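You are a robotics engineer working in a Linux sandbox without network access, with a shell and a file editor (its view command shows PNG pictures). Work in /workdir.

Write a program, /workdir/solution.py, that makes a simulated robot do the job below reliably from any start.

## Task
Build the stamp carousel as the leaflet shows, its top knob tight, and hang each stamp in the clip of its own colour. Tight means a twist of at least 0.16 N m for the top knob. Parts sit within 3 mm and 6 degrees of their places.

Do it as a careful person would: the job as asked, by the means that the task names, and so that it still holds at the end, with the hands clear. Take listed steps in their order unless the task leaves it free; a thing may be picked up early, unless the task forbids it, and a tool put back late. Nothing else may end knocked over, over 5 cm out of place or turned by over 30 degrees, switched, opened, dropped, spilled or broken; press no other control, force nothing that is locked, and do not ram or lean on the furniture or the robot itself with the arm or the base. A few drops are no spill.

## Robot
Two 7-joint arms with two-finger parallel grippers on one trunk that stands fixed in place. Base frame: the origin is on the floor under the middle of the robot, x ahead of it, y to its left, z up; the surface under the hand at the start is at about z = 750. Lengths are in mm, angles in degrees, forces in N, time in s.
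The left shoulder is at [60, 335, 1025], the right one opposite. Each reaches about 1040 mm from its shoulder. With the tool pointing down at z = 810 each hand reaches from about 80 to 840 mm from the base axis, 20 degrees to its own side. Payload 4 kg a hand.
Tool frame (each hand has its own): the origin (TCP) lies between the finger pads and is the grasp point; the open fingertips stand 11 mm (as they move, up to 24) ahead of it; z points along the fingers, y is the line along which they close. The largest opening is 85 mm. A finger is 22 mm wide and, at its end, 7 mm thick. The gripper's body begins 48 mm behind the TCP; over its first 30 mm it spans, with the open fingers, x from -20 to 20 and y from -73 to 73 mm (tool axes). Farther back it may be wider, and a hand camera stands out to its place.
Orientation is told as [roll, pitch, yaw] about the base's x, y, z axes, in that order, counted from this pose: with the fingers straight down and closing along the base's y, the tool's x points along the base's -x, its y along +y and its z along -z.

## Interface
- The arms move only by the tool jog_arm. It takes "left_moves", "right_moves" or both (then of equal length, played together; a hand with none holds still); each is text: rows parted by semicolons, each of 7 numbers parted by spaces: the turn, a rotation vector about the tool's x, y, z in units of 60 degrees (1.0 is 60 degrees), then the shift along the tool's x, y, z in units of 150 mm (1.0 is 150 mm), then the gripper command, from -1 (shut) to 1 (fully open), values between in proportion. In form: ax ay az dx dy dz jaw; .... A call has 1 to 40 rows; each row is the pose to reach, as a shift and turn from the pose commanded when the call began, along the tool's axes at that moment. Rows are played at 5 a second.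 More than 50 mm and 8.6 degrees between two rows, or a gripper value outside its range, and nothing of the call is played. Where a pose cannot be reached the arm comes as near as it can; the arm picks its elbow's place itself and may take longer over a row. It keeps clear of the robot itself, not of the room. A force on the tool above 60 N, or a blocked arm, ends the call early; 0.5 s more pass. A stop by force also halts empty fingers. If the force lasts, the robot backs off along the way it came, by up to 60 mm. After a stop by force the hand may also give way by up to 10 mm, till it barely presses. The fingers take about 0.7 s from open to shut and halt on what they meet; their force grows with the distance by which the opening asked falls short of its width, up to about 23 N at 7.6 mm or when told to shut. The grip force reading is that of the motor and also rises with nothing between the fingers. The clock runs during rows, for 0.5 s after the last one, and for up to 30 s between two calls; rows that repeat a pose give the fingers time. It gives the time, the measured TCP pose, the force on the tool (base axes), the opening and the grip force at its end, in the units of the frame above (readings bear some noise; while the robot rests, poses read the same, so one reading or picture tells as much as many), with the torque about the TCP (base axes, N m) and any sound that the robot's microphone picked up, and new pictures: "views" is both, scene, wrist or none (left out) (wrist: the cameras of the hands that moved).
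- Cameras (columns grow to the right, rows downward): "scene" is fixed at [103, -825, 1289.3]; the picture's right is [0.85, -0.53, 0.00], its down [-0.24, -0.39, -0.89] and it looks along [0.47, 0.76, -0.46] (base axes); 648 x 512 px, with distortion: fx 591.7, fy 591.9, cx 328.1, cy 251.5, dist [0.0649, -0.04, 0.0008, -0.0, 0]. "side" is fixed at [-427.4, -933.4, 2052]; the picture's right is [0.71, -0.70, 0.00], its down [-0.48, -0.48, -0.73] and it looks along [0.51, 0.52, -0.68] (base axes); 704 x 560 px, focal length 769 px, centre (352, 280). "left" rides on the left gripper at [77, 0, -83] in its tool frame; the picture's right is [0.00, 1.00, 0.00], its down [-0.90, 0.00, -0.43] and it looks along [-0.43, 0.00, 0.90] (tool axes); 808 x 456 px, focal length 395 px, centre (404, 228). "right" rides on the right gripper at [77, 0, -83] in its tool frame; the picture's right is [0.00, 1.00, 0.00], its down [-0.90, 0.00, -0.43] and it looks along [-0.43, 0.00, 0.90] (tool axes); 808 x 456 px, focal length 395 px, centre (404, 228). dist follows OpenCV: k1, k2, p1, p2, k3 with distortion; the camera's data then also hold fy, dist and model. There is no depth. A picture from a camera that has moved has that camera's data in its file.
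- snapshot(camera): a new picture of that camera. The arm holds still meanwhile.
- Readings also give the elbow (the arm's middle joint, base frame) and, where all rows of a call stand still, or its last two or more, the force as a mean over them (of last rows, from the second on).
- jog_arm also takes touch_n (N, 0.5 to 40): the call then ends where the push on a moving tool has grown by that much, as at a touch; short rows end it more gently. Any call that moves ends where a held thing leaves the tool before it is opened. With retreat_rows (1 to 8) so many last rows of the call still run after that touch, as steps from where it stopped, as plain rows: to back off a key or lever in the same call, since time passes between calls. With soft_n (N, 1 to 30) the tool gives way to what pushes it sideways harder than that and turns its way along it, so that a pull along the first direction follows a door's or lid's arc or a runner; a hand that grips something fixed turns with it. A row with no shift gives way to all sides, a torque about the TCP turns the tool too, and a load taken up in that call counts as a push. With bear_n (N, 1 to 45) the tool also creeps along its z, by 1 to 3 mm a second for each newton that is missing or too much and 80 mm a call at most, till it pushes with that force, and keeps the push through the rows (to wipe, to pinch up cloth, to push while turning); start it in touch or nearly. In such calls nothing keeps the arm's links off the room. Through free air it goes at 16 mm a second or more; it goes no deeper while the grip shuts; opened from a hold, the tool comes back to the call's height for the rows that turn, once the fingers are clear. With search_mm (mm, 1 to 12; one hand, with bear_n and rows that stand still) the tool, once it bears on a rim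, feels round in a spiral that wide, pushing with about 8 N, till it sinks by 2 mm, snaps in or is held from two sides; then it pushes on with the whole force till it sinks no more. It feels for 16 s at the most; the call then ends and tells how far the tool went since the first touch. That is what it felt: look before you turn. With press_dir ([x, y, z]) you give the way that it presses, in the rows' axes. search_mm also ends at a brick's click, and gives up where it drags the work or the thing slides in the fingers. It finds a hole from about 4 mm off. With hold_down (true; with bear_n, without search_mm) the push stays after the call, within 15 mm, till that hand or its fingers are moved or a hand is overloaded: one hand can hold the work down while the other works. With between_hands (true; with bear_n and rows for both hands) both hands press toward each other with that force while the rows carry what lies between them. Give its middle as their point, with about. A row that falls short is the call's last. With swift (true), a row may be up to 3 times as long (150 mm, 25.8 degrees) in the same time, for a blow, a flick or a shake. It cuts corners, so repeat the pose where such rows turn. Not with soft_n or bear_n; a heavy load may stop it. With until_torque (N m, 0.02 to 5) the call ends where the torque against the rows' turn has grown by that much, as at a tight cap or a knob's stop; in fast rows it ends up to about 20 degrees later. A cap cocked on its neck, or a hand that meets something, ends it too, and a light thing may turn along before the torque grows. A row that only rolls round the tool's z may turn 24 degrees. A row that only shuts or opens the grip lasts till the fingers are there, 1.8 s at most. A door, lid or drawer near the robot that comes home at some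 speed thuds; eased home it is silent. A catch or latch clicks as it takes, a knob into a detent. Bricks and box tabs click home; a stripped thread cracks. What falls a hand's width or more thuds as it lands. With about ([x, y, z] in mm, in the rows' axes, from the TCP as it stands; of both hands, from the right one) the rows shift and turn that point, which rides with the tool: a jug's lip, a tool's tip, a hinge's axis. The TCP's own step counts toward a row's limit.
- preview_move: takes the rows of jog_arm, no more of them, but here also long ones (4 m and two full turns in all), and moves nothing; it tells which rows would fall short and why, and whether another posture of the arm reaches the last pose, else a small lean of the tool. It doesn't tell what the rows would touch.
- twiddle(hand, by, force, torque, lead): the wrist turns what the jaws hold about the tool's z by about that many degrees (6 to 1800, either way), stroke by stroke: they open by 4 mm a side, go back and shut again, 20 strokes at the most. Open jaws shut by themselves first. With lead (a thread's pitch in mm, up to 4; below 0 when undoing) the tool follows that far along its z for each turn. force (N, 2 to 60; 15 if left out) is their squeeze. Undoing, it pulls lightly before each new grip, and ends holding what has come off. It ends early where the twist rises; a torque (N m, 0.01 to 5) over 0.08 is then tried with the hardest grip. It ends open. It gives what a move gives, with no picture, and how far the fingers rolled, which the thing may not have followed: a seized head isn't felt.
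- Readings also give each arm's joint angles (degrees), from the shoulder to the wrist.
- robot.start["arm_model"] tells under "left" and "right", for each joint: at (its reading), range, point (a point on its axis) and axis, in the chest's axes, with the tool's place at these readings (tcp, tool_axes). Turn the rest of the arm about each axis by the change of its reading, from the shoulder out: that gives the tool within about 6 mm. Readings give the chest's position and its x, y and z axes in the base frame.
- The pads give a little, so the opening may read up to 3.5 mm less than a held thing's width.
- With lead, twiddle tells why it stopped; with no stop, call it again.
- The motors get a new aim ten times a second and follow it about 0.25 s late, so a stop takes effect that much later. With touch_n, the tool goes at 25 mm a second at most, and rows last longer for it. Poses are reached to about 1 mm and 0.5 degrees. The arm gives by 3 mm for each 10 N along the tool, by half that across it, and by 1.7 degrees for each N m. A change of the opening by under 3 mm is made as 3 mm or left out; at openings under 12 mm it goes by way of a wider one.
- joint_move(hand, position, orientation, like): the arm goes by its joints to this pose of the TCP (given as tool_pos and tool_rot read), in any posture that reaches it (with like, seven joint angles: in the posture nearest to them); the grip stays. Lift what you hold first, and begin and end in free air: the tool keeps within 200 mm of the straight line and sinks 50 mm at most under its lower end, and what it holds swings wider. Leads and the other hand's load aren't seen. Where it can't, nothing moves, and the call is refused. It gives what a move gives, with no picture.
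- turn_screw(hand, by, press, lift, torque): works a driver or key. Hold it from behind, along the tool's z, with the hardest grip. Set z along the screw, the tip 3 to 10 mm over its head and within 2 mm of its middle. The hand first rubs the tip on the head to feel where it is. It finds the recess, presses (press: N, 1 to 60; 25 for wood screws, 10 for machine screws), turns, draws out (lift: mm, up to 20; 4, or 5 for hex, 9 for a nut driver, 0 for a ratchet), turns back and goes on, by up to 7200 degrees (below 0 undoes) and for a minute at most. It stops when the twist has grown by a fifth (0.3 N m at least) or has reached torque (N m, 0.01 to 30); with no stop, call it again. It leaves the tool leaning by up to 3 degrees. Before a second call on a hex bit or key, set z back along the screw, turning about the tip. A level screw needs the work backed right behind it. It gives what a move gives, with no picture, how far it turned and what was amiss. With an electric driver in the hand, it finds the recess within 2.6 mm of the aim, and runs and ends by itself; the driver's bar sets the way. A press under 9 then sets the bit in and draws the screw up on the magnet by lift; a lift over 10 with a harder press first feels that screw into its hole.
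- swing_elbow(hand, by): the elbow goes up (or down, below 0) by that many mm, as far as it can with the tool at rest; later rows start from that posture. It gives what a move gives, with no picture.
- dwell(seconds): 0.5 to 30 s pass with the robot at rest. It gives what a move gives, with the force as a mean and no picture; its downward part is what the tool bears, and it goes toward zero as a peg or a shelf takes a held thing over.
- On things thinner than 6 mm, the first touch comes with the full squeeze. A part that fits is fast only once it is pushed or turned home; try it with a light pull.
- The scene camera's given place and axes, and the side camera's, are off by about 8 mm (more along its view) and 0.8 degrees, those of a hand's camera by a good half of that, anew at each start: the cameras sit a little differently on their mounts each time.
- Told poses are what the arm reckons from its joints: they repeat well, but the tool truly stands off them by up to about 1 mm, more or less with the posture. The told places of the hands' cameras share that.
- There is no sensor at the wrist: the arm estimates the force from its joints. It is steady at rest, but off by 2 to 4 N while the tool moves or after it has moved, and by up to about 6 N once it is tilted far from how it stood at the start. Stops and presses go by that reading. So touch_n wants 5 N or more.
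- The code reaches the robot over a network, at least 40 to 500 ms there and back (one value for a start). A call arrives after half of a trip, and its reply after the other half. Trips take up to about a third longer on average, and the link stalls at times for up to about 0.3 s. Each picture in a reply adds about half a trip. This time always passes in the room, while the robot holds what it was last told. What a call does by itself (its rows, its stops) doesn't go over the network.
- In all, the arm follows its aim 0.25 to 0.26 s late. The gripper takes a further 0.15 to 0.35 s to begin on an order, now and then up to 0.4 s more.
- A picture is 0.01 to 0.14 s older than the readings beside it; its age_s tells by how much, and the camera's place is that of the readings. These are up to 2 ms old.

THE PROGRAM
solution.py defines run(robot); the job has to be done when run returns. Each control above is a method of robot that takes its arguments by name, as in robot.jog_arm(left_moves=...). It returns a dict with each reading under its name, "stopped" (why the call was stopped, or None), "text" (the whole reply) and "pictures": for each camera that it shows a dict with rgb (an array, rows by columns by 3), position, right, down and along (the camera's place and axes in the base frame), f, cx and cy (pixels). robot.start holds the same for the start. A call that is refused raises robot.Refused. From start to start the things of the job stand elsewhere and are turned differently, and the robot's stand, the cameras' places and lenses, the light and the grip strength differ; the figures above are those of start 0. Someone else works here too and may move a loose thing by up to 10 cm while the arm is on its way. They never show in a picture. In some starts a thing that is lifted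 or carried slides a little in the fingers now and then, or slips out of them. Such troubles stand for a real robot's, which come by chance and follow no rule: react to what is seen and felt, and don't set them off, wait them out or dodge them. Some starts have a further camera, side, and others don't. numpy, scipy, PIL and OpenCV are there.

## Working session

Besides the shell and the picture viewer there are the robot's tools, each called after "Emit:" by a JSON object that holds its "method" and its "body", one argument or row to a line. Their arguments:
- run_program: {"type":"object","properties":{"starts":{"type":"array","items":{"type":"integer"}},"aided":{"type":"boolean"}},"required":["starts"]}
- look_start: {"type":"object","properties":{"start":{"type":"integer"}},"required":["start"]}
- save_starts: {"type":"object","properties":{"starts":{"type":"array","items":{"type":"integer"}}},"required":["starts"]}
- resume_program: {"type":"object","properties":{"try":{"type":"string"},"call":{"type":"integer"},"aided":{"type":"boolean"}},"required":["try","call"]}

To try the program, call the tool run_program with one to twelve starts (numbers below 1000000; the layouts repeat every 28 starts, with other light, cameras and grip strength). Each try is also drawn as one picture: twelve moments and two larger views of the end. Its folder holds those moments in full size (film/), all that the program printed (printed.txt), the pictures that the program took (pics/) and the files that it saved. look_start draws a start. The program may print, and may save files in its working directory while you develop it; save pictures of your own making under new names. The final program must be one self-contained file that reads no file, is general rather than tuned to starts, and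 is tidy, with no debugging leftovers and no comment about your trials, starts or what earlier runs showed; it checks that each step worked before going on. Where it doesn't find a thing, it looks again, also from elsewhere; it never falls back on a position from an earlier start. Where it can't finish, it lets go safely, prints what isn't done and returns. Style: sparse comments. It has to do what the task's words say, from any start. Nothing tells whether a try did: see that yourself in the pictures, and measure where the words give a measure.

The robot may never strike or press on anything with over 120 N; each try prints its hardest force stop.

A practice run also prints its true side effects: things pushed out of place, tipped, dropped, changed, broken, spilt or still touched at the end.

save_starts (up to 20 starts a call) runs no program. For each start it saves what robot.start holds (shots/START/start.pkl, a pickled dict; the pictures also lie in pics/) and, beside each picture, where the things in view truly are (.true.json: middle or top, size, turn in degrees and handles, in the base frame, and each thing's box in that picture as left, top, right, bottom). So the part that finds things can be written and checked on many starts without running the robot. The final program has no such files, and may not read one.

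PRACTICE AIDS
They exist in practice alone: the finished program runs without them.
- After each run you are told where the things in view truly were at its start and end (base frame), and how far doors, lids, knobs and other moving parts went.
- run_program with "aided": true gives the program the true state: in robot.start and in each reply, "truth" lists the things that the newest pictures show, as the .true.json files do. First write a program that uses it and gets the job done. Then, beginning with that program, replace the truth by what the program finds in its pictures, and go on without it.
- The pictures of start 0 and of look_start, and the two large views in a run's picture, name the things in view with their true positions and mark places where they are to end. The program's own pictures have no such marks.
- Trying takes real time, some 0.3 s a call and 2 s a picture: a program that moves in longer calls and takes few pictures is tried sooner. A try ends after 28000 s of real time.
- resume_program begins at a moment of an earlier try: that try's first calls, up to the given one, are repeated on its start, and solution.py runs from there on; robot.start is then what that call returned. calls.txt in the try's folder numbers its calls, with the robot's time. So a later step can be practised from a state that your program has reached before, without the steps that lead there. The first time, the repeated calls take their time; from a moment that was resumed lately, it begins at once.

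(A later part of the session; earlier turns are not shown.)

```bash
cd /workdir && cat src/e_find.py
```

```text
class Plan:
    """Pictures laid flat on a level plane over the table, 2 mm a cell."""

    cell = 2.0

    def __init__(self, views, front=100, back=880):
        self.views, self.corner = views, np.array([front, -720.0])
        self.cells = round((back - front) / self.cell), 700

    def layers(self, images, height):
        ends = np.float32([[0, 0], [9, 0], [9, 9], [0, 9]])
        for view, image in zip(self.views, images):
            below = (view.eye.p[:2] - self.corner) / self.cell + ends
            pixels = view.eye.local(np.c_[self.corner + self.cell * below, np.full(4, height)])
            frame = np.array([[view.focal, 0, view.middle[0]], [0, view.focal, view.middle[1]], [0, 0, 1]])
            H = np.linalg.lstsq(np.c_[below[:, ::-1], np.ones(4)], pixels @ frame.T, rcond=None)[0].T
            flat, seen = (cv2.warpPerspective(m, H, self.cells[::-1], flags=cv2.INTER_LINEAR | cv2.WARP_INVERSE_MAP)
                          for m in (image, view.free))
            depth = np.add.outer(H[2, 1] * np.arange(self.cells[0]), H[2, 0] * np.arange(self.cells[1])) + H[2, 2]
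            yield flat.astype(np.float32), (seen * (depth > 40) * np.clip((620 - depth) / 250, 0, 1)).astype(np.float32)

    def vote(self, layers):
        total, count = 0, 0.35
        for flat, seen in layers:
            total, count = total + flat * seen, count + seen
        return total / count

    def paint(self, name, height):
        return self.vote(self.layers([view.paint(name) for view in self.views], height)) / 255

    def brightness(self, height):
        return self.layers([view.image[..., 1] for view in self.views], height)

    def dark_spots(self, height, radius, ring):
        """High where a dark disc has a brighter ring all round it."""
        n = round(ring / self.cell)
        kernel = (abs(np.hypot(*np.mgrid[-n:n + 1, -n:n + 1]) - ring / self.cell) < 0.5).astype(np.uint8)
        layers = []
        for flat, seen in self.brightness(height):
            middle = cv2.GaussianBlur(flat, (0, 0), radius / self.cell / 2)
            like = np.clip(1 - (middle + 8) / (cv2.erode(flat, kernel) + 8), 0, 0.6)
            layers.append((like, cv2.erode(seen, kernel)))
        return self.vote(layers)

    def blur(self, image, width):
        return cv2.GaussianBlur(image, (0, 0), width / self.cell)

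    def index(self, points):
        cell = np.clip(np.rint((points[..., :2] - self.corner) / self.cell), 0, np.array(self.cells) - 1).astype(int)
        return cell[..., 0], cell[..., 1]

    def places(self):
        return self.corner + self.cell * np.moveaxis(np.indices(self.cells), 0, -1)

    def peaks(self, stack, count, apart, least):
        """The best cells of a stack of maps: value, layer and place."""
        stack, places, found = np.array(stack), self.places(), []
        best, layer = stack.max(0), stack.argmax(0)
        for _ in range(count):
            i = np.unravel_index(best.argmax(), best.shape)
            if best[i] < least:
                break
            found.append((best[i], layer[i], places[i]))
            best[np.linalg.norm(places - places[i], axis=-1) < apart] = -9
        return found


def balance_colours(views):
    spots = grid(np.arange(300, 640, 6.0), np.arange(-420, 420, 6.0), [TABLE])
    colours = np.vstack([view.pick(view.image, view.pixels(spots[view.shows(spots)])) for view in views]) + 1
    tint, grey = colours / colours.mean(1, keepdims=True), np.ones(3)
    for spread in (0.16, 0.08, 0.04):
        plain = (abs(tint - grey).max(1) < spread) & (colours.mean(1) > 50)
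        grey = np.median(tint[plain], 0)
    views[0].camera.grey = (grey * np.median(colours[plain])).astype(np.float32)
    for view in views:
        view.maps = {key: m for key, m in view.maps.items() if key == "edges"}


def best_views(point, views, count):
    seen = [view for view in views if view.shows(point + 12 * CORNERS).mean() > 0.6]
    return sorted(seen, key=lambda view: np.linalg.norm(view.eye.p - point))[:count]


def paint_groups(part):
    """The part's colours, each with its weight and its points. Wood tells little, since the boards are of wood too."""
    names = {str(k): colour for k, colour in enumerate(part.colours)} | {"wood": "wood", "black": "black"}
    groups = [(colour, np.flatnonzero(part.shape.paints == key)) for key, colour in names.items()]
    return [(colour, 0.3 if colour == "wood" else 1, i) for colour, i in groups if len(i)]


def gleam(sleeve, view):
    """How clearly a bright streak runs along the sleeve from end to end and no farther, 0 to 1."""
    angles = np.radians(heading(sleeve.pose.local(view.eye.p)) + np.arange(-60, 61, 8))
    lines = 9 * np.c_[np.cos(angles), np.sin(angles), 0 * angles][:, None] + np.outer((-4, 3, 14, 26, 38, 49, 56), UP)
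    light = np.log(view.pick(view.image, view.pixels(sleeve.pose(lines))).min(-1) + 25)
    ridge = light[4:-4] - np.maximum(light[:-8], light[8:])
    streaks = [m[:, 1:-1].min(1) - np.maximum(m[:, ::6].max(1), floor) for m, floor in ((light, np.median(light)), (ridge, 0))]
    return np.clip(np.concatenate(streaks).max() / 0.25, 0, 1)


def likeness(part, view, others=()):
    """How well the view bears out the part's pose, 0 to 1, and how much of the part it can see."""
    points, tangents, weight, share = outline(part, view, others)
    if share < 0.1:
        return 0.0, 0.0
    points = part.pose(points)
    uv, normal, strength = view.edges(points, tangents @ part.pose.R.T, 3)
    miss = ((view.pixels(points) - uv) * normal).sum(1) / max(1, 200 / view.eye.local(part.centre)[2])
    scores = [np.average(np.sqrt(strength) * np.exp(-0.5 * miss ** 2), weights=weight)]
    shape, eye, tints = part.shape, part.pose.local(view.eye.p), []
    if shape is TUBE:
        scores[0] += 0.4 * max(0, gleam(part, view) - scores[0])
    for colour, worth, i in paint_groups(part):
        i = i[(shape.normals[i] * unit(eye - shape.skin[i])).sum(1) > 0.3]
        i = i[::len(i) // 60 + 1]
        points = part.pose(shape.skin[i])
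        points = points[unhidden(points, view, [part] + in_front(part, view, others))]
        if len(points) > 3:
            tints.append((like_paint(view.colours(points), colour, 0.35).mean(), worth))
    if tints:
        scores.append(np.average([t for t, _ in tints], weights=[w for _, w in tints]))
    return float(np.prod(scores) ** (1 / len(scores))), share


def agreement(part, views, others=()):
    score, share = np.array([likeness(part, view, others) for view in views] + [(0, 0.1)]).T
    return score @ share / share.sum()


def rough_scores(part, places, turns, views, edges):
    """Quick scores of many poses at once, by colours or by edges."""
    shape, total = part.shape, 0
    for view in views:
        eye = np.einsum("nij,ni->nj", turns, view.eye.p - places)
        ray = unit(eye - shape.centre)

        def placed(points):
            return places[:, None] + points @ turns.transpose(0, 2, 1)

        if edges:
            i = np.random.default_rng(0).permutation(len(shape.points))[:700]
            a, b = ray @ shape.face1[i].T, ray @ shape.face2[i].T
            pose, j = np.nonzero(np.where(shape.sharp[i], np.maximum(a, b) > 0, abs(a + b) < 0.25))
            R, i = turns[pose], i[j]
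            points = places[pose] + np.einsum("nij,nj->ni", R, shape.points[i])
            uv, normal = view.normals(points, np.einsum("nij,nj->ni", R, shape.tangents[i]))
            like = view.contrast(uv, normal) * view.pick(view.free, uv)
            total += np.bincount(pose, like * shape.length[i], len(places)) / np.bincount(pose, shape.length[i], len(places))
        groups = [(colour, i) for colour, worth, i in paint_groups(part) if worth == 1]
        for colour, i in groups:
            i = np.random.default_rng(0).permutation(i)[:120 // len(groups)]
            facing = np.clip(ray @ shape.normals[i].T, 0.01, 0.5)
            like = view.pick(view.paint(colour), view.pixels(placed(shape.skin[i]))) / 255
            total += (like * facing).sum(1) / facing.sum(1) / len(groups)
    return total


def lowest(shape, turns):
    return (turns[:, 2] @ shape.cloud[::3].T).min(1)


def search(part, anchor, spots, turns, views, scene):
    """Tries the part with its anchor at each spot and in each turn. Gives the best score and pose."""
    flat = (abs(turns[:, 2, 2]) > 0.9999).all() or (abs(turns[:, 2, 2]) < 1e-4).all()
    tilt = 0.1 if flat else 10
    low = np.tile(lowest(part.shape, turns), len(spots))
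    places = (spots[:, None] - turns @ anchor).reshape(-1, 3)
    turns = np.tile(turns, (len(spots), 1, 1))
    keep = np.flatnonzero(abs(places[:, 2] + low - TABLE - 6) < 12)
    if len(keep) > 700 and part.colours:
        keep = keep[np.argsort(-rough_scores(part, places[keep], turns[keep], views[:3], False))[:700]]
    if len(keep):
        keep = keep[np.argsort(-rough_scores(part, places[keep], turns[keep], views[:4], True))]
    tried, results = [], [(0.0, None)]
    for k in keep:
        trial = part.at(Pose(places[k], turns[k]))
        if all(difference(trial, pose) > 4 for pose in tried):
            tried.append(trial.pose)
            fit([Prior(trial, [5, 5, 4, tilt, tilt, 10])], views, (5, 4), scene.parts)
            read_label(trial, views, scene.parts)
            fit([Prior(trial, [5, 5, 4, tilt, tilt, 10])], views, (3, 2), scene.parts)
            if scene.clearance(trial) < -1.5:
                trial.pose += -scene.clearance(trial) * UP
                fit([Prior(trial, [5, 5, 0.1, tilt, tilt, 10])], views, (5, 3, 2), scene.parts)
            height = scene.clearance(trial)
            score = agreement(trial, views, scene.parts) - 0.03 * max(0, -2 - height)
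            results.append((score + 0.04 * (flat and abs(height) < 2), trial.pose))
            if len(tried) == 3:
                break
    return max(results, key=lambda result: result[0])


def difference(part, pose):
    """How far the part's surface stands out of its shape at another pose."""
    return part.shape.gap(pose.local(part.pose(part.shape.cloud[::9]))).max()


def attitudes(leans, spins, step=12):
    """Turns whose axis leans by those angles, all round, with each of the spins about it."""
    turns = []
    for angle in leans:
        ways = max(1, round(360 * math.sin(math.radians(angle)) / step))
        turns += [turn(angle * toward(360 * k / ways)) @ yawed(spin + 360 * k / ways) for k in range(ways) for spin in spins]
    return np.array(turns)


def around(place, heights, reach=3.0):
    return np.r_[place, 0] + grid((-reach, 0, reach), (-reach, 0, reach), heights)


def stamp_guesses(part, plan):
    shape = part.shape
    anchor = UP * (shape.head + shape.height) / 2
    half = 180 if shape is LARGE_STAMP else 90
    standing = [attitudes((0,), range(0, half, 6)), attitudes((10, 18), range(0, half, 12), 7)]
    lying = [attitudes((76, 88, 100), range(0, half, 45), 8), attitudes((32, 46, 60, 112, 180), range(0, half, 30), 14)]
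    filled = [cv2.morphologyEx(view.paint(part.colours[0]), cv2.MORPH_CLOSE, disc(9)) for view in plan.views]
    peaks = []
    for heights, families in ((np.array([12, 20, 28]), lying), (anchor[2] + np.array([0, 4, 8]), standing)):
        heights = heights + TABLE
        votes = [plan.blur(plan.vote(plan.layers(filled, height)) / 255, 7) for height in heights]
        peaks += [(vote, heights[k], place, families) for vote, k, place in plan.peaks(votes, 3, 20, 0.2)]
    for _, height, place, families in sorted(peaks, key=lambda peak: -peak[0]):
        yield anchor, around(place, height + np.array([-3, 2]), 2.5), families


def disc(radius):
    return cv2.getStructuringElement(cv2.MORPH_ELLIPSE, (2 * radius + 1,) * 2)


def knob_guesses(part, plan):
    heights = TABLE + np.array([8, 15, 22, 30])
    votes = [plan.blur(plan.paint("brass", height), 7) for height in heights]
    families = [attitudes((0,), (0,)), attitudes((55, 70, 85), (0,), 15), attitudes((15, 165, 180), (0,), 15)]
    for _, k, place in plan.peaks(votes, 4, 30, 0.25):
        yield KNOB.centre, around(place, TABLE + np.array([14.5, 18.5, 22.5])), families


def wheel_guesses(part, plan):
    """Places where the four colours stand in their order, either way up."""
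    headings, steps, peaks = np.arange(0, 360, 8), np.arange(-7.5, 8, 2.5), []
    for height in (12, 26):
        clips = [np.minimum(plan.blur(plan.paint(colour, TABLE + height), 7), 0.2) for colour in part.colours]
        for way_up in np.eye(3), turn([180, 0, 0]):
            arms = np.array([way_up @ toward(90 * k) for k in range(4)]) * (part.shape.reach - 3) / plan.cell
            shifts = [np.rint(-arms @ yawed(angle).T).astype(int)[:, :2] for angle in headings]
            votes = [sum(np.roll(clip, shift, (0, 1)) for clip, shift in zip(clips, four)) for four in shifts]
            peaks += [(vote, headings[k], place, way_up) for vote, k, place in plan.peaks(votes, 2, 30, 0.25)]
    for _, angle, place, way_up in sorted(peaks, key=lambda peak: -peak[0])[:4]:
        level = attitudes((0,), angle + np.arange(-8, 9, 4)) @ way_up
        tilted = [np.vstack([turn(tilt * toward(a)) @ level[::2] for a in range(0, 360, 30)]) for tilt in (7, 15, 25)]
        yield part.shape.centre, np.r_[place, TABLE] + grid(steps, steps, (8.5, 16.5, 24.5, 32.5)), [level] + tilted


def sleeve_guesses(part, plan):
    heights = TABLE + SLEEVE + np.array([0, BOARD])
    for _, k, place in plan.peaks([plan.dark_spots(height, 3, 6.6) for height in heights], 4, 15, 0.15):
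        yield UP * SLEEVE, around(place, heights[k:k + 1], 1.2), [attitudes((0,), (0,)), attitudes((10,), (0,))]
    # A lying sleeve shows a bright streak between darker flanks.
    u, v = np.mgrid[-14:15, -14:15] * plan.cell
    headings, streaks = np.arange(0, 180, 10), []
    layers = list(plan.brightness(TABLE + 17))
    covered = plan.vote((1, seen) for _, seen in layers)
    light = np.log(plan.vote(layers) / (covered + 1e-3) + 40)
    steel = (1 - plan.blur(plan.paint("wood", TABLE + 17), 3)) * cv2.erode(covered, disc(8))
    steel *= np.clip(1 - 3 * plan.blur(plan.paint("cloth", TABLE + 17), 15), 0, 1)
    for angle in headings:
        c, s, _ = toward(angle)
        strips = [np.exp(-0.5 * ((v * c - u * s - off) / 2) ** 2) * (abs(u * c + v * s) < 22) for off in (-8, 0, 8)]
        left, middle, right = (cv2.filter2D(light, -1, strip / strip.sum()) for strip in strips)
        streaks.append((middle - np.maximum(left, right)) * steel)
    for _, k, place in plan.peaks(streaks, 6, 25, 0.06):
        spots = np.r_[place, TABLE] + grid(np.arange(-7.5, 8, 1.5), np.arange(-4.5, 5, 1.5), [8.7]) @ yawed(headings[k]).T
        for rise, slopes in (0, (90,)), (BOARD, (90,)), (BOARD / 2, (80, 100)):
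            turns = [yawed(headings[k] + a) @ turn([0, slope, 0]) for a in range(-6, 7, 3) for slope in slopes]
            yield TUBE.centre, spots + rise * UP, [np.array(turns)]


def find_foot(views):
    plan = Plan(views)
    layers = []
    for flat, seen in plan.brightness(TABLE + 9):
        def mean(inner, outer):
            r = np.hypot(*np.mgrid[-38:39, -38:39]) * plan.cell
            kernel = np.float32((r >= inner) & (r < outer))
            share = cv2.filter2D(seen, -1, kernel / kernel.sum())
            return cv2.filter2D(np.log(flat + 10) * seen, -1, kernel / kernel.sum()) / (share + 1e-3), share
        (middle, a), (ring, b) = mean(40, 58), mean(62, 74)
        layers.append((ring - middle, a * b * (np.minimum(a, b) > 0.3)))
    results = [(0.0, None)]
    for _, _, place in plan.peaks([plan.vote(layers)], 4, 60, 0.1):
        foot = Part("foot", FOOT, (), Pose([*place, TABLE]))
        fit([Prior(foot, [8, 8, 1, 0.1, 0.1, 0.1])], views, (8, 5, 3, 2))
        results.append((agreement(foot, views), foot.pose))
    return max(results, key=lambda result: result[0])


def find_boards(views):
    plan = Plan(views)
    wood = np.minimum(plan.paint("wood", TABLE + BOARD), 0.6)
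    headings, votes = np.arange(-30, 31, 3), []
    u, v = np.mgrid[-90:91, -90:91] * plan.cell
    for angle in headings:
        c, s, _ = toward(angle)
        kernel = np.float32((abs(u * c + v * s) < 135) & (abs(v * c - u * s) < 105))
        votes.append(cv2.filter2D(wood, -1, kernel / kernel.sum()))
    return [Part("board", PLANK, (), Pose([*place, TABLE], yawed(headings[k])))
            for _, k, place in plan.peaks(votes, 2, 230, 0.3)]


GUESSES = {LARGE_STAMP: stamp_guesses, SMALL_STAMP: stamp_guesses, KNOB: knob_guesses, TUBE: sleeve_guesses,
           LARGE_WHEEL: wheel_guesses, SMALL_WHEEL: wheel_guesses}


def find(part, views, scene):
    """Looks for a loose part in the views, last of all along the leaflets. Gives the best score and pose."""
    best = 0.0, None
    plans = Plan(views, scene.front, scene.back + 30), Plan(views, scene.back - 20, scene.back + 140)
    for anchor, spots, families in (guess for plan in plans for guess in GUESSES[part.shape](part, plan)):
        spot = spots.mean(0)
        near = best_views(spot, views, 5)
        if not near or any(other.shape.gap(other.pose.local(spot)) < 2 for other in scene.parts):
            continue
        for turns in families:
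            score, pose = search(part, anchor, spots, turns, near, scene)
            # The leaflets' pictures can mislead, and a single view cannot tell how far off a thing is.
            score -= 0.07 * (spot[0] > scene.back + 30)
            if score > best[0] and not overlaps(part.at(pose), scene.parts):
                if sum(sorted(outline(part.at(pose), view, scene.parts)[3] for view in near)[:-1]) < 0.35:
                    score = min(score, 0.45)
                best = (score, pose) if score > best[0] else best
        if best[0] > 0.64:
            break
    return best


def overlaps(part, others):
    inner = part.pose(part.shape.skin - 2 * part.shape.normals)[::3]
    return any((other.shape.gap(other.pose.local(inner)) < -0.5).mean() > 0.04
               or np.linalg.norm(other.centre - part.centre) < 12 for other in others
               if np.linalg.norm(other.centre - part.centre) < other.shape.radius + part.shape.radius)


def read_label(stamp, views, others):
    """Turns a large stamp's pose so that its label, pale with dark print, is on the -y side."""
    spots = grid(np.arange(-16, 17, 2.0), [10.2], (7.5, 9.5, 11.5))
    for view in views if stamp.shape is LARGE_STAMP else ():
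        ray = stamp.pose.local(view.eye.p)
        face = stamp.pose(spots * (1, np.sign(ray[1]), 1))
        face = face[unhidden(face, view, [stamp] + in_front(stamp, view, others))]
        if len(face) > 25:
            _, saturation, value = view.colours(face).T
            signs = (0.38 - np.median(saturation)) / 0.1, (np.log(value + 0.05).std() - 0.14) / 0.08
            stamp.label -= np.clip(800 * ray[1] / (ray @ ray), -2, 2) ** 3 * np.clip(signs, -1, 1).sum()
    stamp.label = np.clip(stamp.label, -20, 20)
    if stamp.label < 0:
        stamp.pose, stamp.label = spun(stamp.pose, 180), -stamp.label


LARGE_COLOURS, SMALL_COLOURS = ("red", "yellow", "green", "blue"), ("pink", "orange", "teal", "purple")


def kit():
    return ([Part("large wheel", LARGE_WHEEL, LARGE_COLOURS), Part("small wheel", SMALL_WHEEL, SMALL_COLOURS)]
            + [Part(colour + " stamp", LARGE_STAMP, (colour,)) for colour in LARGE_COLOURS]
            + [Part(colour + " stamp", SMALL_STAMP, (colour,)) for colour in SMALL_COLOURS]
            + [Part("knob", KNOB, ("brass",)), Part("first sleeve", TUBE), Part("second sleeve", TUBE)])
```

```bash
cd /workdir && cat src/g_watch.py
```

```text
STACK = {"first sleeve": FOOT_TOP, "large wheel": FOOT_TOP + SLEEVE, "second sleeve": FOOT_TOP + SLEEVE + HUB,
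         "small wheel": FOOT_TOP + 2 * SLEEVE + HUB, "knob": FOOT_TOP + 2 * SLEEVE + 2 * HUB}
UNSCREWED = 6.0
BELIEVABLE = 0.5
WIDE_FIT = 8, 5, 3, 2, 2


def is_stamp(part):
    return part.shape in (LARGE_STAMP, SMALL_STAMP)


def is_wheel(part):
    return part.shape in (LARGE_WHEEL, SMALL_WHEEL)


def resting(part, sideways):
    level = lean(part.pose.R) < 2.5
    return Prior(part, [sideways, sideways, 1.0] + [0.2 if level else 2.0] * 2 + [3 * sideways])


class Watch:
    """Finds the parts with the hands' cameras and keeps track of them."""

    def __init__(self, robot):
        self.scene = Scene()
        self.arms = [Arm(robot, name, self.scene) for name in ("left", "right")]
        self.foot = Part("foot", FOOT)
        self.parts = {part.name: part for part in kit()}
        self.vain_hunts, self.dice = {}, np.random.default_rng(0)

    def loose(self):
        return [part for part in self.scene.parts if not part.mounted and part is not self.foot]

    def mounted(self):
        return [part for part in self.scene.parts if part.mounted]

    def missing(self):
        held = [arm.held for arm in self.arms]
        return [part for part in self.parts.values() if part not in self.scene.parts and part not in held]

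    def forget(self, parts):
        self.scene.parts = self.scene.besides(*parts)
        for part in parts:
            part.mounted = False

    def wheel_of(self, stamp):
        return self.parts["large wheel" if stamp.shape is LARGE_STAMP else "small wheel"]

    def seat(self, part):
        """Where the part belongs. A stamp's label faces outward; the others keep their turn."""
        if not is_stamp(part):
            return stood_up(part.pose, self.foot.pose.p + UP * STACK[part.name])
        wheel = self.wheel_of(part)
        out = wheel.pose.R @ toward(90 * wheel.colours.index(part.colours[0]))
        return Pose(wheel.pose(5 * UP) + wheel.shape.reach * out - part.shape.seat * UP, yawed(heading(out) + 90))

    def over_seat(self, part):
        if part.pose is None or is_stamp(part) and not self.wheel_of(part).mounted:
            return False
        off = part.pose.p - self.seat(part).p
        return across(off) < 35 and off[2] > -10

    def take(self, arm):
        for other in self.arms:
            if other is not arm:
                other.park()
        return arm

    def nearest(self, place):
        return min(self.arms, key=lambda arm: (not arm.held, across(place - arm.chain.shoulder)))

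    def view_from(self, arm, place, side):
        """A picture with the camera high over that place, or as near as the arm gets."""
        place = np.r_[place[:2], TABLE + (290 if arm.held else 232)] - 77 * toward(side)
        place[:2] = np.minimum(place[:2], (self.scene.back, self.scene.wall - 130))
        out = (place - arm.chain.shoulder) * (1, 1, 0)
        place += unit(out) * (np.clip(across(out), 250, 600 if arm.held else 630) - across(out))
        route = arm.route([Pose(place, hand_down(side))])
        if route is None:
            return []
        self.take(arm).go(route)
        if not arm.held and arm.width < 60:
            arm.jaws(85)
        return [arm.look()]

    def circle(self, place):
        """Pictures of a place from three sides."""
        arm, start = self.nearest(place), self.dice.uniform(-25, 25)
        sides = start + np.array([180, -100 * arm.side, 10 * arm.side])
        return [view for side in sides for view in self.view_from(arm, place + 95 * toward(side), side)]

    def tour(self, arm, middle):
        stops = (-290, 250, 180), (-150, 250, 180), (-60, 40, -90), (-60, 210, -90), (130, 250, 0), (-60, 400, 90)
        return [view for x, y, side in stops for view in self.view_from(arm, middle + (x, arm.side * y, 0), arm.side * side)]

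    def survey(self):
        views = {arm: [arm.first] for arm in self.arms}
        score, pose = find_foot([arm.first for arm in self.arms])
        middle = pose.p if score > 0.2 else np.mean([arm.tool.p for arm in self.arms], 0) + (80, -40, 0)
        self.scene.wall = max(middle[1] + 520, 470)
        for shift in (0, -70, 70):
            for arm, own in views.items():
                own += self.tour(arm, middle + (shift, 0, 0))
                calibrate_on_pads(own)
                balance_colours(own)
            everything = sum(views.values(), [])
            score, self.foot.pose = find_foot(everything)
            boards = find_boards(everything)
            if score > 0.3 and len(boards) == 2:
                break
        else:
            raise Trouble("the foot and the two boards were not found")
        priors = [Prior(part, [10, 10, 0.3, 0.05, 0.05, 5]) for part in [self.foot] + boards]
        fit(priors, everything, WIDE_FIT, calibrate=True)
        self.scene.set_boards(boards)
        self.scene.parts = [self.foot]
        self.seek(everything)
        for arm, own in views.items():
            near = [part for part in self.scene.parts if len(best_views(part.centre, own, 3)) > 2]
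            fit([resting(part, 3) for part in near], own, (3, 2, 2), self.scene.parts, calibrate=True)
        self.mark_cloth(Plan(everything))

    def mark_cloth(self, plan):
        places = plan.places()[::5, ::5][plan.blur(plan.paint("cloth", TABLE + 15), 8)[::5, ::5] > 0.4]
        places = places[places[:, 0] < self.scene.back]
        for part in self.scene.parts:
            places = places[np.linalg.norm(places - part.centre[:2], axis=1) > part.shape.radius + 15]
        self.scene.cloth = np.vstack([np.c_[places, np.full(len(places), TABLE + height)] for height in (15, 35)])

    def seek(self, views):
        """Looks for the missing parts. Gives the places that looked only a little like them."""
        hints = []
        for part in self.missing():
            score, pose = find(part, views, self.scene)
            if score > BELIEVABLE + (0.05 if part.colours else 0.1):
                part.trusted = part.pose is not None and difference(part, pose) < 3
                part.pose, part.label = pose, 0.0
                read_label(part, views, self.scene.parts)
                self.scene.add(part)
            elif score > 0.3:
                hints.append(pose(part.shape.centre))
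        return hints

    def doubted(self, views, parts):
        """The parts that the views show not to be where they were; those just nudged are followed."""
        gone = []
        for part in parts:
            score, share = np.array([likeness(part, view, self.scene.parts) for view in views]).T
            if share.max() > 0.7 and score @ share / share.sum() < BELIEVABLE:
                trial = part.at(part.pose)
                fit([resting(trial, 2)], views, WIDE_FIT, self.scene.parts)
                if agreement(trial, views, self.scene.parts) < BELIEVABLE - 0.1:
                    gone.append(part)
                else:
                    part.pose = trial.pose
        return gone

    def review(self, views):
        self.check_carousel(views)
        for part in filter(self.over_seat, self.missing()):
            self.seen_seated(part, views)
        self.forget(self.doubted(views, self.loose()))

    def hunt(self):
        """Finds lost parts again: round their last places, all over the table, along its back, and where it seemed to be."""
        middle = np.mean([board.pose.p for board in self.scene.boards], 0) + self.dice.uniform(-45, 45, 3)
        places = [part.centre for part in self.missing() if part.pose is not None]
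        views, hints = [], []

        def rounds():
            yield from map(self.circle, places)
            first = self.nearest(places[0] if places else middle)
            for arm in sorted(self.arms, key=lambda arm: arm is not first):
                yield self.tour(arm, middle + (60, 0, 0))
            for y in 0, 280, -280:
                yield self.circle(np.r_[self.scene.back, middle[1] + y, TABLE])
            yield from map(self.circle, hints[:2])

        for new in filter(None, rounds()):
            views += new
            self.review(new)
            hints = self.seek(views)
            if not self.missing():
                break
        self.vain_hunts = {part: self.vain_hunts.get(part, 0) + 1 for part in self.missing()}

    def check_hold(self, arm, view):
        """Measures how the part sits in the fingers. False if it cannot be made out there."""
        part, waist, others = arm.held, arm.grip.waist, self.scene.parts
        part.pose = view.tool @ arm.grip.pose
        read_label(part, [view], others)
        expected = outline(part, view, others)[2].sum() + 1e-6
        jaws, axis = view.tool.R[:, 1], part.pose.R[:, 2]
        axes = np.c_[cross(jaws, axis), jaws, axis]

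        def fitted(swing, shift, play, reaches=WIDE_FIT):
            trial = part.at(part.pose)
            Prior(trial, [1] * 6, pivot=waist).move(np.r_[-shift * UP, swing * jaws])
            fit([Prior(trial, [3, 0.5, play, 0.7, 5, 8], axes, waist)], [view], reaches, others)
            # A pose gains nothing by hiding edges, and large swings are unlikely.
            shown = min(1, outline(trial, view, others)[2].sum() / expected)
            swung = abs(part.pose.offset(trial.pose)[3:] @ jaws)
            return agreement(trial, [view], others) * math.sqrt(shown) - swung / 400, trial.pose

        score, pose = fitted(0, 0, 0.15, (3, 2, 2))
        results = [(score + 0.035, pose)]
        for swing, shift in grid((0, 8, -8, 18, -18), (0, 4, -3, 8)):
            if len(results) > 1 and max(score for score, _ in results) > 0.73:
                break
            results.append(fitted(swing, shift, 3))
        score, part.pose = max(results, key=lambda result: result[0])
        arm.grip.pose = view.tool.inverse() @ part.pose
        return score > BELIEVABLE - 0.1

    def carry_along(self, base, before):
        """What hangs on the foot or on a wheel follows it."""
        for part in self.mounted():
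            if base is self.foot:
                part.pose = part.pose + (base.pose.p - before.p)
            elif is_stamp(part) and self.wheel_of(part) is base:
                part.pose = base.pose @ before.inverse() @ part.pose

    def check_wheel(self, wheel, views, others):
        """Measures a mounted wheel's turn and tilt; it spins freely."""
        before, seat = wheel.pose, self.seat(wheel)
        others = [part for part in others if not (part.mounted and is_stamp(part) and self.wheel_of(part) is wheel)]

        def fitted(spin):
            trial = wheel.at(spun(seat, spin))
            fit([Prior(trial, [0.7, 0.7, 0.7, 1.5, 1.5, 8], pivot=np.zeros(3))], views, WIDE_FIT, others)
            return agreement(trial, views, others), trial.pose

        score, pose = fitted(0)
        if score < BELIEVABLE and max(likeness(wheel, view, others)[1] for view in views) > 0.2:
            spins = sorted(range(0, 360, 5), key=lambda spin: -agreement(wheel.at(spun(seat, spin)), views, others))
            score, pose = max([(score + 0.08, pose)] + [fitted(spin) for spin in spins[:3]], key=lambda result: result[0])
        if score > 0.3:
            wheel.pose = pose
            self.carry_along(wheel, before)
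        return score

    def check_carousel(self, views):
        """Measures where the foot and its wheels stand. False if the views do not show them there."""
        others = self.scene.parts + [arm.held for arm in self.arms if arm.held]
        before = self.foot.pose
        fit([Prior(self.foot, [3, 3, 0.7, 0.1, 0.1, 0.1], pivot=np.zeros(3))], views, WIDE_FIT, others)
        self.carry_along(self.foot, before)
        scores = [self.check_wheel(wheel, views, others) for wheel in filter(is_wheel, self.mounted())]
        return agreement(self.foot, views, others) > 0.4 or max(scores, default=0) > BELIEVABLE

    def find_carousel(self):
        for _ in range(3):
            views, before = self.circle(self.foot.pose.p), self.foot.pose
            if views and self.check_carousel(views):
                return views
            score, pose = find_foot(views) if views else (0, None)
            if score > 0.3:
                before, self.foot.pose = self.foot.pose, pose
                self.carry_along(self.foot, before)
                if self.check_carousel(views):
                    return views
        raise Trouble("the carousel is no longer to be found")

    def seen_seated(self, part, views):
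        """True if the views show the part in its place, or so near it that it need only be set right there."""
        seat, pivot = self.seat(part), UP * (part.shape.seat if is_stamp(part) else 0)
        others = self.scene.besides(part)

        def fitted(pose):
            trial = part.at(pose)
            if is_wheel(part):
                self.check_wheel(trial, views, others)
            else:
                fit([Prior(trial, [1.5, 1.5, 1.5, 3, 3, 10], pivot=pivot)], views, WIDE_FIT, others)
            off = np.linalg.norm(trial.pose(pivot) - pose(pivot))
            near = off < 3 + 2 * is_stamp(part) and lean(trial.pose.R) < 6 + 9 * is_stamp(part)
            return agreement(trial, views, others) * near, trial.pose

        starts = [seat] + [seat + UNSCREWED * UP] * (part.shape is KNOB)
        if is_stamp(part):
            starts = [stood_up(part.pose, seat.p)] * (across(part.centre - seat.p) < 10) + [spun(seat, a) for a in (0, 30, -30)]
        score, pose = 0, None
        for start in starts:
            if score < 0.68:
                score, pose = max((score, pose), fitted(start), key=lambda result: result[0])
        # An empty clip looks a little like its stamp in a single view.
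        if score < BELIEVABLE + (0.05 if is_stamp(part) and len(views) < 2 else -0.07):
            return False
        self.scene.parts = others + [part]
        part.pose, part.mounted = pose, True
        return True
```

```bash
cd /workdir && cat src/h_plan.py
```

```text
REACH = 590
SLANTED = 0, -25, 25, -45, 45, -58, 58, -34, 34
ANY_TILT = -90, 90, -65, 65, -115, 115, -125, 125, -135, 135
# Slants at which a part is put down. An upturned wheel is set on edge, so that it tips over the right way up.
LYING, ON_EDGE = (90, 102), 72


class Planner(Watch):
    """Chooses grips, arms and ways."""

    # After a mishap the costs get a random part, up to unrest, so that the next try differs.
    site, unrest = None, 0.0

    def rated(self, part, grips):
        """The grips for which there is room, with their costs, the cheapest first."""
        options = []
        for cost, grip in grips:
            tool = grip.tool(part.pose)
            if (lean(-tool.R) > 62 or self.scene.hand_room(tool, grip.width, []) < 1
                    or self.scene.hand_room(tool, grip.width + 3 * (not grip.firm), [part]) < -0.7):
                continue
            for spare in (12, 6):
                grip.opening = grip.width + spare
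                room = min(self.scene.hand_room(backed(tool, back), grip.opening, self.scene.besides(part)) + 1.5 * (not back)
                           for back in (0, 12, 24, 45))
                if room > 2.5 and self.scene.hand_room(tool, grip.opening, [part]) > 1:
                    sideways = abs(tool.R[2, 1]) * (across(part.pose.R[:, 2]) > 0.7)
                    cost += 30 / room + lean(-tool.R) ** 2 / 600 + 6 - spare / 2 + 8 * sideways
                    options.append((cost + self.dice.uniform(0, self.unrest), grip))
                    break
        return sorted(options, key=lambda option: option[0])

    def grips(self, part, tilts):
        """Ways to take the part by its band where it lies."""
        spins = range(0, 360, 15)
        if across(part.pose.R[:, 2]) > 0.7:
            spins = heading(part.pose.R[2]) + np.array([0, 180, 14, -14, 166, -166, 28, -28, 152, -152])
        bands = part.shape.bands if lean(part.pose.R) > 135 else part.shape.bands[:1]
        return self.rated(part, [(tilt ** 2 / 600 * (abs(tilt) < 60), band_grip(part, band, spin, tilt))
                                 for band, spin, tilt in itertools.product(bands, spins, tilts)])

    def pinches(self, part, firm=False):
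        """Ways to get hold of the part at all: best along or across its axis, or squarely across a clip."""
        waists = np.outer(np.linspace(7, part.shape.height - 7, round(part.shape.height / 14)), UP)
        if is_wheel(part):
            waists = [14 * UP] + [part.shape.reach * toward(90 * k) + 2.5 * UP for k in range(4)]
        options = []
        for how in itertools.product(waists, range(0, 360, 15), (0, 25, 45, 60)):
            grip = pinch(part, *how, firm)
            if grip:
                jaws = grip.pose.R[1]
                skew = jaws[2] ** 2 * (1 - jaws[2] ** 2) + abs(jaws[:2] @ unit(grip.waist[:2]))
                options.append((30 * skew, grip))
        return self.rated(part, options)

    def pick_route(self, arm, part, grip):
        tool = grip.tool(part.pose)
        route = arm.route([backed(tool, 45), tool])
        if not route or not any(arm.lifts(route.hover, route.posture)):
            return None
        if part is self.foot or part.mounted or not grip.firm:
            return route
        lifted = [part.pose + rise * UP for rise in (70, 45, 20)]
        posture, strain = arm.trace(route.posture, [tool, grip.tool(lifted[0])])
        if strain == math.inf or not self.clear_way(part, grip, lifted, self.loose(), 0.5):
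            return None
        if arm.trace(posture, [arm.perch(tool, CARRY[2])])[0] is None:
            route.cost += math.inf if is_wheel(part) else 12
        return route

    def clear_way(self, part, grip, places, skip=(), need=2.5):
        """The tool poses that take the part through the places, if hand and part have room."""
        things = self.scene.besides(part)
        way = places[:1] + [pose for a, b in zip(places, places[1:]) for pose in a.path(b, 15)]
        for pose in way[::-1]:
            if (self.scene.hand_room(grip.tool(pose), grip.width + 9 * (pose is way[-1]), things) < need
                    or self.scene.part_room(part.at(pose), [thing for thing in things if thing not in skip]) < need):
                return None
        return [grip.tool(pose) for pose in places]

    def lowest_hold(self, grip, seat):
        """Where a part must be let go, since the spindle would meet the hand."""
        for rise in range(0, 70, 2):
            if self.scene.hand_room(grip.tool(seat + rise * UP), grip.width + 9, [self.foot]) > 2:
                break
        return seat + rise * UP

    def spindle_route(self, arm, part, grip):
        stack = [other for other in self.mounted() if not is_stamp(other)] + [self.foot]
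        spins = -135 * arm.side - heading(grip.pose.R[0]) + np.array([0, 30, -30, 60, -60, 90, -90, 135, -135, 180])
        if part.shape is SMALL_WHEEL:
            spins = [heading(self.as_shown(part).R[:, 0])]
        routes = []
        for spin in spins if abs(grip.tilt()) < 15 else ():
            hover = Pose(self.foot.pose.p + UP * (SPINDLE_TOP + 18), yawed(spin))
            seat = Pose(self.foot.pose.p + UP * STACK[part.name], hover.R)
            tools = self.clear_way(part, grip, [hover, self.lowest_hold(grip, seat)], stack, 1.9)
            routes += filter(None, [tools and arm.route(tools)])
            if routes and routes[-1].cost < 1:
                break
        return min(routes, key=lambda route: route.cost, default=None)

    def clip_way(self, stamp, spin=None):
        """The stamp's poses before its clip, in its mouth and in its seat; by default with the least turn."""
        seat, period = self.seat(stamp), 180 if stamp.shape is LARGE_STAMP else 90
        if spin is None:
            spin = period * round((heading(stamp.pose.R[:, 0]) - heading(seat.R[:, 0])) / period)
        return [spun(seat + shift, spin) for shift in (10 * UP - 29 * seat.R[:, 1], 10 * UP, 0 * UP)]

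    def as_shown(self, part):
        """The part's seat, with the turn that the leaflet shows."""
        if part.shape is SMALL_WHEEL:
            return Pose(self.seat(part).p, yawed(heading(self.parts["large wheel"].pose.R[:, 0]) + 45))
        return self.clip_way(part)[2] if is_stamp(part) else self.seat(part)

    def clip_route(self, arm, stamp, grip):
        routes, large = [], stamp.shape is LARGE_STAMP
        for spin in (0, 180) if large else (0, 90, 180, 270):
            way = self.clip_way(stamp, spin)
            tools = self.clear_way(stamp, grip, [way[0] + 30 * UP] + way, [self.wheel_of(stamp)])
            route = tools and arm.route(tools)
            if route:
                askew = wrap(heading(tools[0].R[:, 0]) - heading(way[0].p - way[1].p), 180)
                route.cost += abs(askew) / 6 + spin / 6 * large
                routes.append(route)
        return min(routes, key=lambda route: route.cost, default=None)

    def mount_route(self, arm, part, grip):
        return (self.clip_route if is_stamp(part) else self.spindle_route)(arm, part, grip)

    def free_spots(self, arm, part, avoid=None):
        """Roomy level places within the arm's easy reach and off the carousel's ground, the best first."""
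        places = grid(np.arange(250, 700, 15.0), np.arange(-480, 480, 15.0), [0])
        radius = np.hypot(*part.shape.cloud[:, :2].T).max() + 4
        things = [other.cloud()[::25] for other in self.scene.besides(part)] + [self.scene.cloth[::3]]
        room = np.linalg.norm(places[:, None, :2] - np.vstack(things)[:, :2], axis=-1).min(1) - radius
        reach = np.hypot(*(places - arm.chain.shoulder)[:, :2].T)
        costs = np.hypot(*(places - part.centre)[:, :2].T) / 90 + 300 / np.clip(room, 1, 70) + abs(reach - 450) / 50
        costs += self.dice.uniform(0, self.unrest, len(costs))
        berth = radius + (80 if is_wheel(part) else 135)
        fit_for = (room > 12) & (reach > 310) & (reach < 600) & (off_line(places, self.foot.pose.p, self.site) > berth)
        if avoid is not None:
            fit_for &= off_line(places, avoid.centre, avoid.centre) > (50 if avoid is part else 155)
        spots = []
        for place in places[fit_for][np.argsort(costs[fit_for])]:
            floor = self.scene.floor(place, radius) or is_wheel(part) and self.scene.inside(place) > 30 and TABLE + BOARD
            if floor and all(across(place - spot) > 40 for spot in spots):
                spots.append(place + floor * UP)
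                if len(spots) == 8:
                    break
        return spots

    def can_raise(self, part, pose):
        """Whether the part, once laid there, can easily be taken aslant to be stood up."""
        before, part.pose = part.pose, pose
        routes = (self.pick_route(arm, part, grip) for _, grip in self.grips(part, (-45, 45))[:2] for arm in self.arms)
        able = any(route and route.cost < 4 for route in routes)
        part.pose = before
        return able

    def rest_route(self, arm, part, grip, slant, spots):
        """A way to put the part down on one of the spots, with its axis at that slant; None is just as it is held."""
        tilt = 0 if slant is None else grip.tilt() - math.copysign(slant, grip.tilt())
        for rank, spot in enumerate(spots if abs(tilt) < 65 else ()):
            inward, routes = heading(arm.chain.shoulder - spot), []
            for side in inward + (tilt > 0) * 180 + np.array([0, 40, -40, 80, -80, 120, -120, 180]):
                R = hand_down(side, tilt) @ grip.pose.R
                R = shortest_turn(R[:, 2], UP) @ R if slant == 0 else R
                low = lowest(part.shape, R[None])[0] - 5 * (slant is None)
                pose = Pose(spot - R @ part.shape.centre * (1, 1, 0) - UP * low, R)
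                tools = self.clear_way(part, grip, [pose + 35 * UP, pose], need=1 if slant != 0 or is_wheel(part) else 5)
                if slant == ON_EDGE and grip.tool(pose).p[2] < pose.p[2]:
                    return None
                if tools and self.scene.hand_room(backed(tools[1], 45), grip.width + 9, self.scene.besides(part)) > 5:
                    route = arm.route(tools)
                    if route and (slant not in LYING or self.can_raise(part, pose)):
                        routes.append(route)
                if routes and routes[-1].cost < 2:
                    break
            if routes:
                best = min(routes, key=lambda route: route.cost)
                best.cost += rank / 2
                return best
        return None

    def plan(self, part, grips, onward):
        """The cheapest (cost, route, grip) with which the part can be taken and then carried on, or None."""
        plans = []
        for cost, grip in grips:
            best = min((plan[0] for plan in plans), default=math.inf)
            if cost > best - 0.5 or len(plans) >= 24:
                break
            for arm in self.arms:
                pick = self.pick_route(arm, part, grip)
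                total = pick and cost + pick.cost + max(0, across(part.centre - arm.chain.shoulder) - 550) / 20
                rest = pick and total < best and onward(arm, part, grip)
                if rest:
                    plans.append((total + rest.cost + self.dice.uniform(0, self.unrest), pick, grip))
        return min(plans, key=lambda plan: plan[0], default=None)

    def plan_shift(self, part, avoid=None):
        """A plan that stands the part up on a free spot or, failing that, lays it there."""
        spots = {arm: self.free_spots(arm, part, avoid) for arm in self.arms}
        if is_wheel(part) and lean(part.pose.R) > 90:
            return self.plan(part, self.pinches(part, True),
                             lambda arm, _, grip: self.rest_route(arm, part, grip, ON_EDGE, spots[arm]))
        poses = [part.pose]
        if part.shape is TUBE and lean(part.pose.R) > 45:
            poses.append(part.pose @ Pose(UP * SLEEVE, turn([180, 0, 0])))
        for slant, tilts in (0, (0,)), (0, SLANTED), *((slant, ANY_TILT) for slant in LYING):
            plans = []
            for part.pose in poses:
                plan = self.plan(part, self.grips(part, tilts),
                                 lambda arm, _, grip: self.rest_route(arm, part, grip, slant, spots[arm]))
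                plans += [(plan, part.pose)] if plan else []
            if plans:
                plan, part.pose = min(plans, key=lambda entry: entry[0][0])
                return plan
        return None

    def hindrances(self, part):
        """The neighbours without which the part could be taken, the worst first."""
        near = [other for other in self.loose() if other is not part and across(other.centre - part.centre) < 150]
        everything, self.scene.parts = self.scene.parts, self.scene.besides(*near)
        plan = near and self.plan_shift(part)
        self.scene.parts = everything
        if not plan:
            return []
        _, route, grip = plan
        rooms = {other: min(self.scene.hand_room(tool, grip.opening, [other]) for tool in (route.hover, route.goal))
                 + across(other.centre - part.centre) / 10 for other in near}
        return sorted(near, key=rooms.get)[:3]

    def drag_route(self, arm, part, grip):
        """A level pull that takes the part clear of its neighbours; the hover is where it sets out."""
        others = self.scene.besides(part)
        things = np.vstack([other.cloud()[::25] for other in others] + [self.scene.cloth[::3]])
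        ends = [part.centre + length * toward(angle) for length in (55, 90) for angle in range(0, 360, 20)]
        ends = [end for end in ends if self.scene.inside(end) > min(-15, self.scene.inside(part.centre) + 70)]
        rooms = [min(off_line(things, end, end).min(), 70) + min(across(end - self.foot.pose.p), 190) / 2 for end in ends]
        for k, rise in itertools.product(np.argsort(rooms)[::-1][:12], (12, 3)):
            start = part.pose + rise * UP
            way = start.path(start + (ends[k] - part.centre), 10)
            if all(self.scene.hand_room(grip.tool(pose), grip.width, others) > 1
                   and self.scene.part_room(part.at(pose), others + self.scene.boards) > -1 for pose in [start] + way):
                tools, pick = [grip.tool(start), grip.tool(way[-1])], self.pick_route(arm, part, grip)
                if arm.trace(arm.joints if arm.held else pick.posture, tools + [backed(tools[1], 45)])[1] < math.inf:
                    return Route(arm, tools[0], None, tools[1], (165 - rooms[k]) / 8)
        return None

    def in_the_way(self, site):
        """Loose parts that would hinder the foot on its way to that site, or the work there."""
        found = []
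        for part in self.loose():
            points = part.cloud()[::9]
            needed = 70 if part.name in ("first sleeve", "large wheel") else 112
            needed += 30 * (lean(part.pose.R) > 45)
            path = off_line(points, self.foot.pose.p, site).min() if across(site - self.foot.pose.p) > 1 else math.inf
            if off_line(points, site, site).min() < needed or path < 70:
                found.append(part)
        return found

    def choose_site(self):
        """Where to build: both arms must reach all round the spindle."""
        here = self.foot.pose.p
        places = [place for place in grid(np.arange(400, 620, 15.0), np.arange(-120, 121, 15.0), [here[2]])
                  if self.scene.floor(place, 70) == TABLE]

        def cost(place):
            far = max(across(place - arm.chain.shoulder) for arm in self.arms)
            moving = 0 if place is here else 5 + across(place - here) / 100 + max(0, far - 530) / 40
            return moving + 3 * len(self.in_the_way(place)) + max(0, far - REACH)

        self.site = min([here] + places, key=cost)
```

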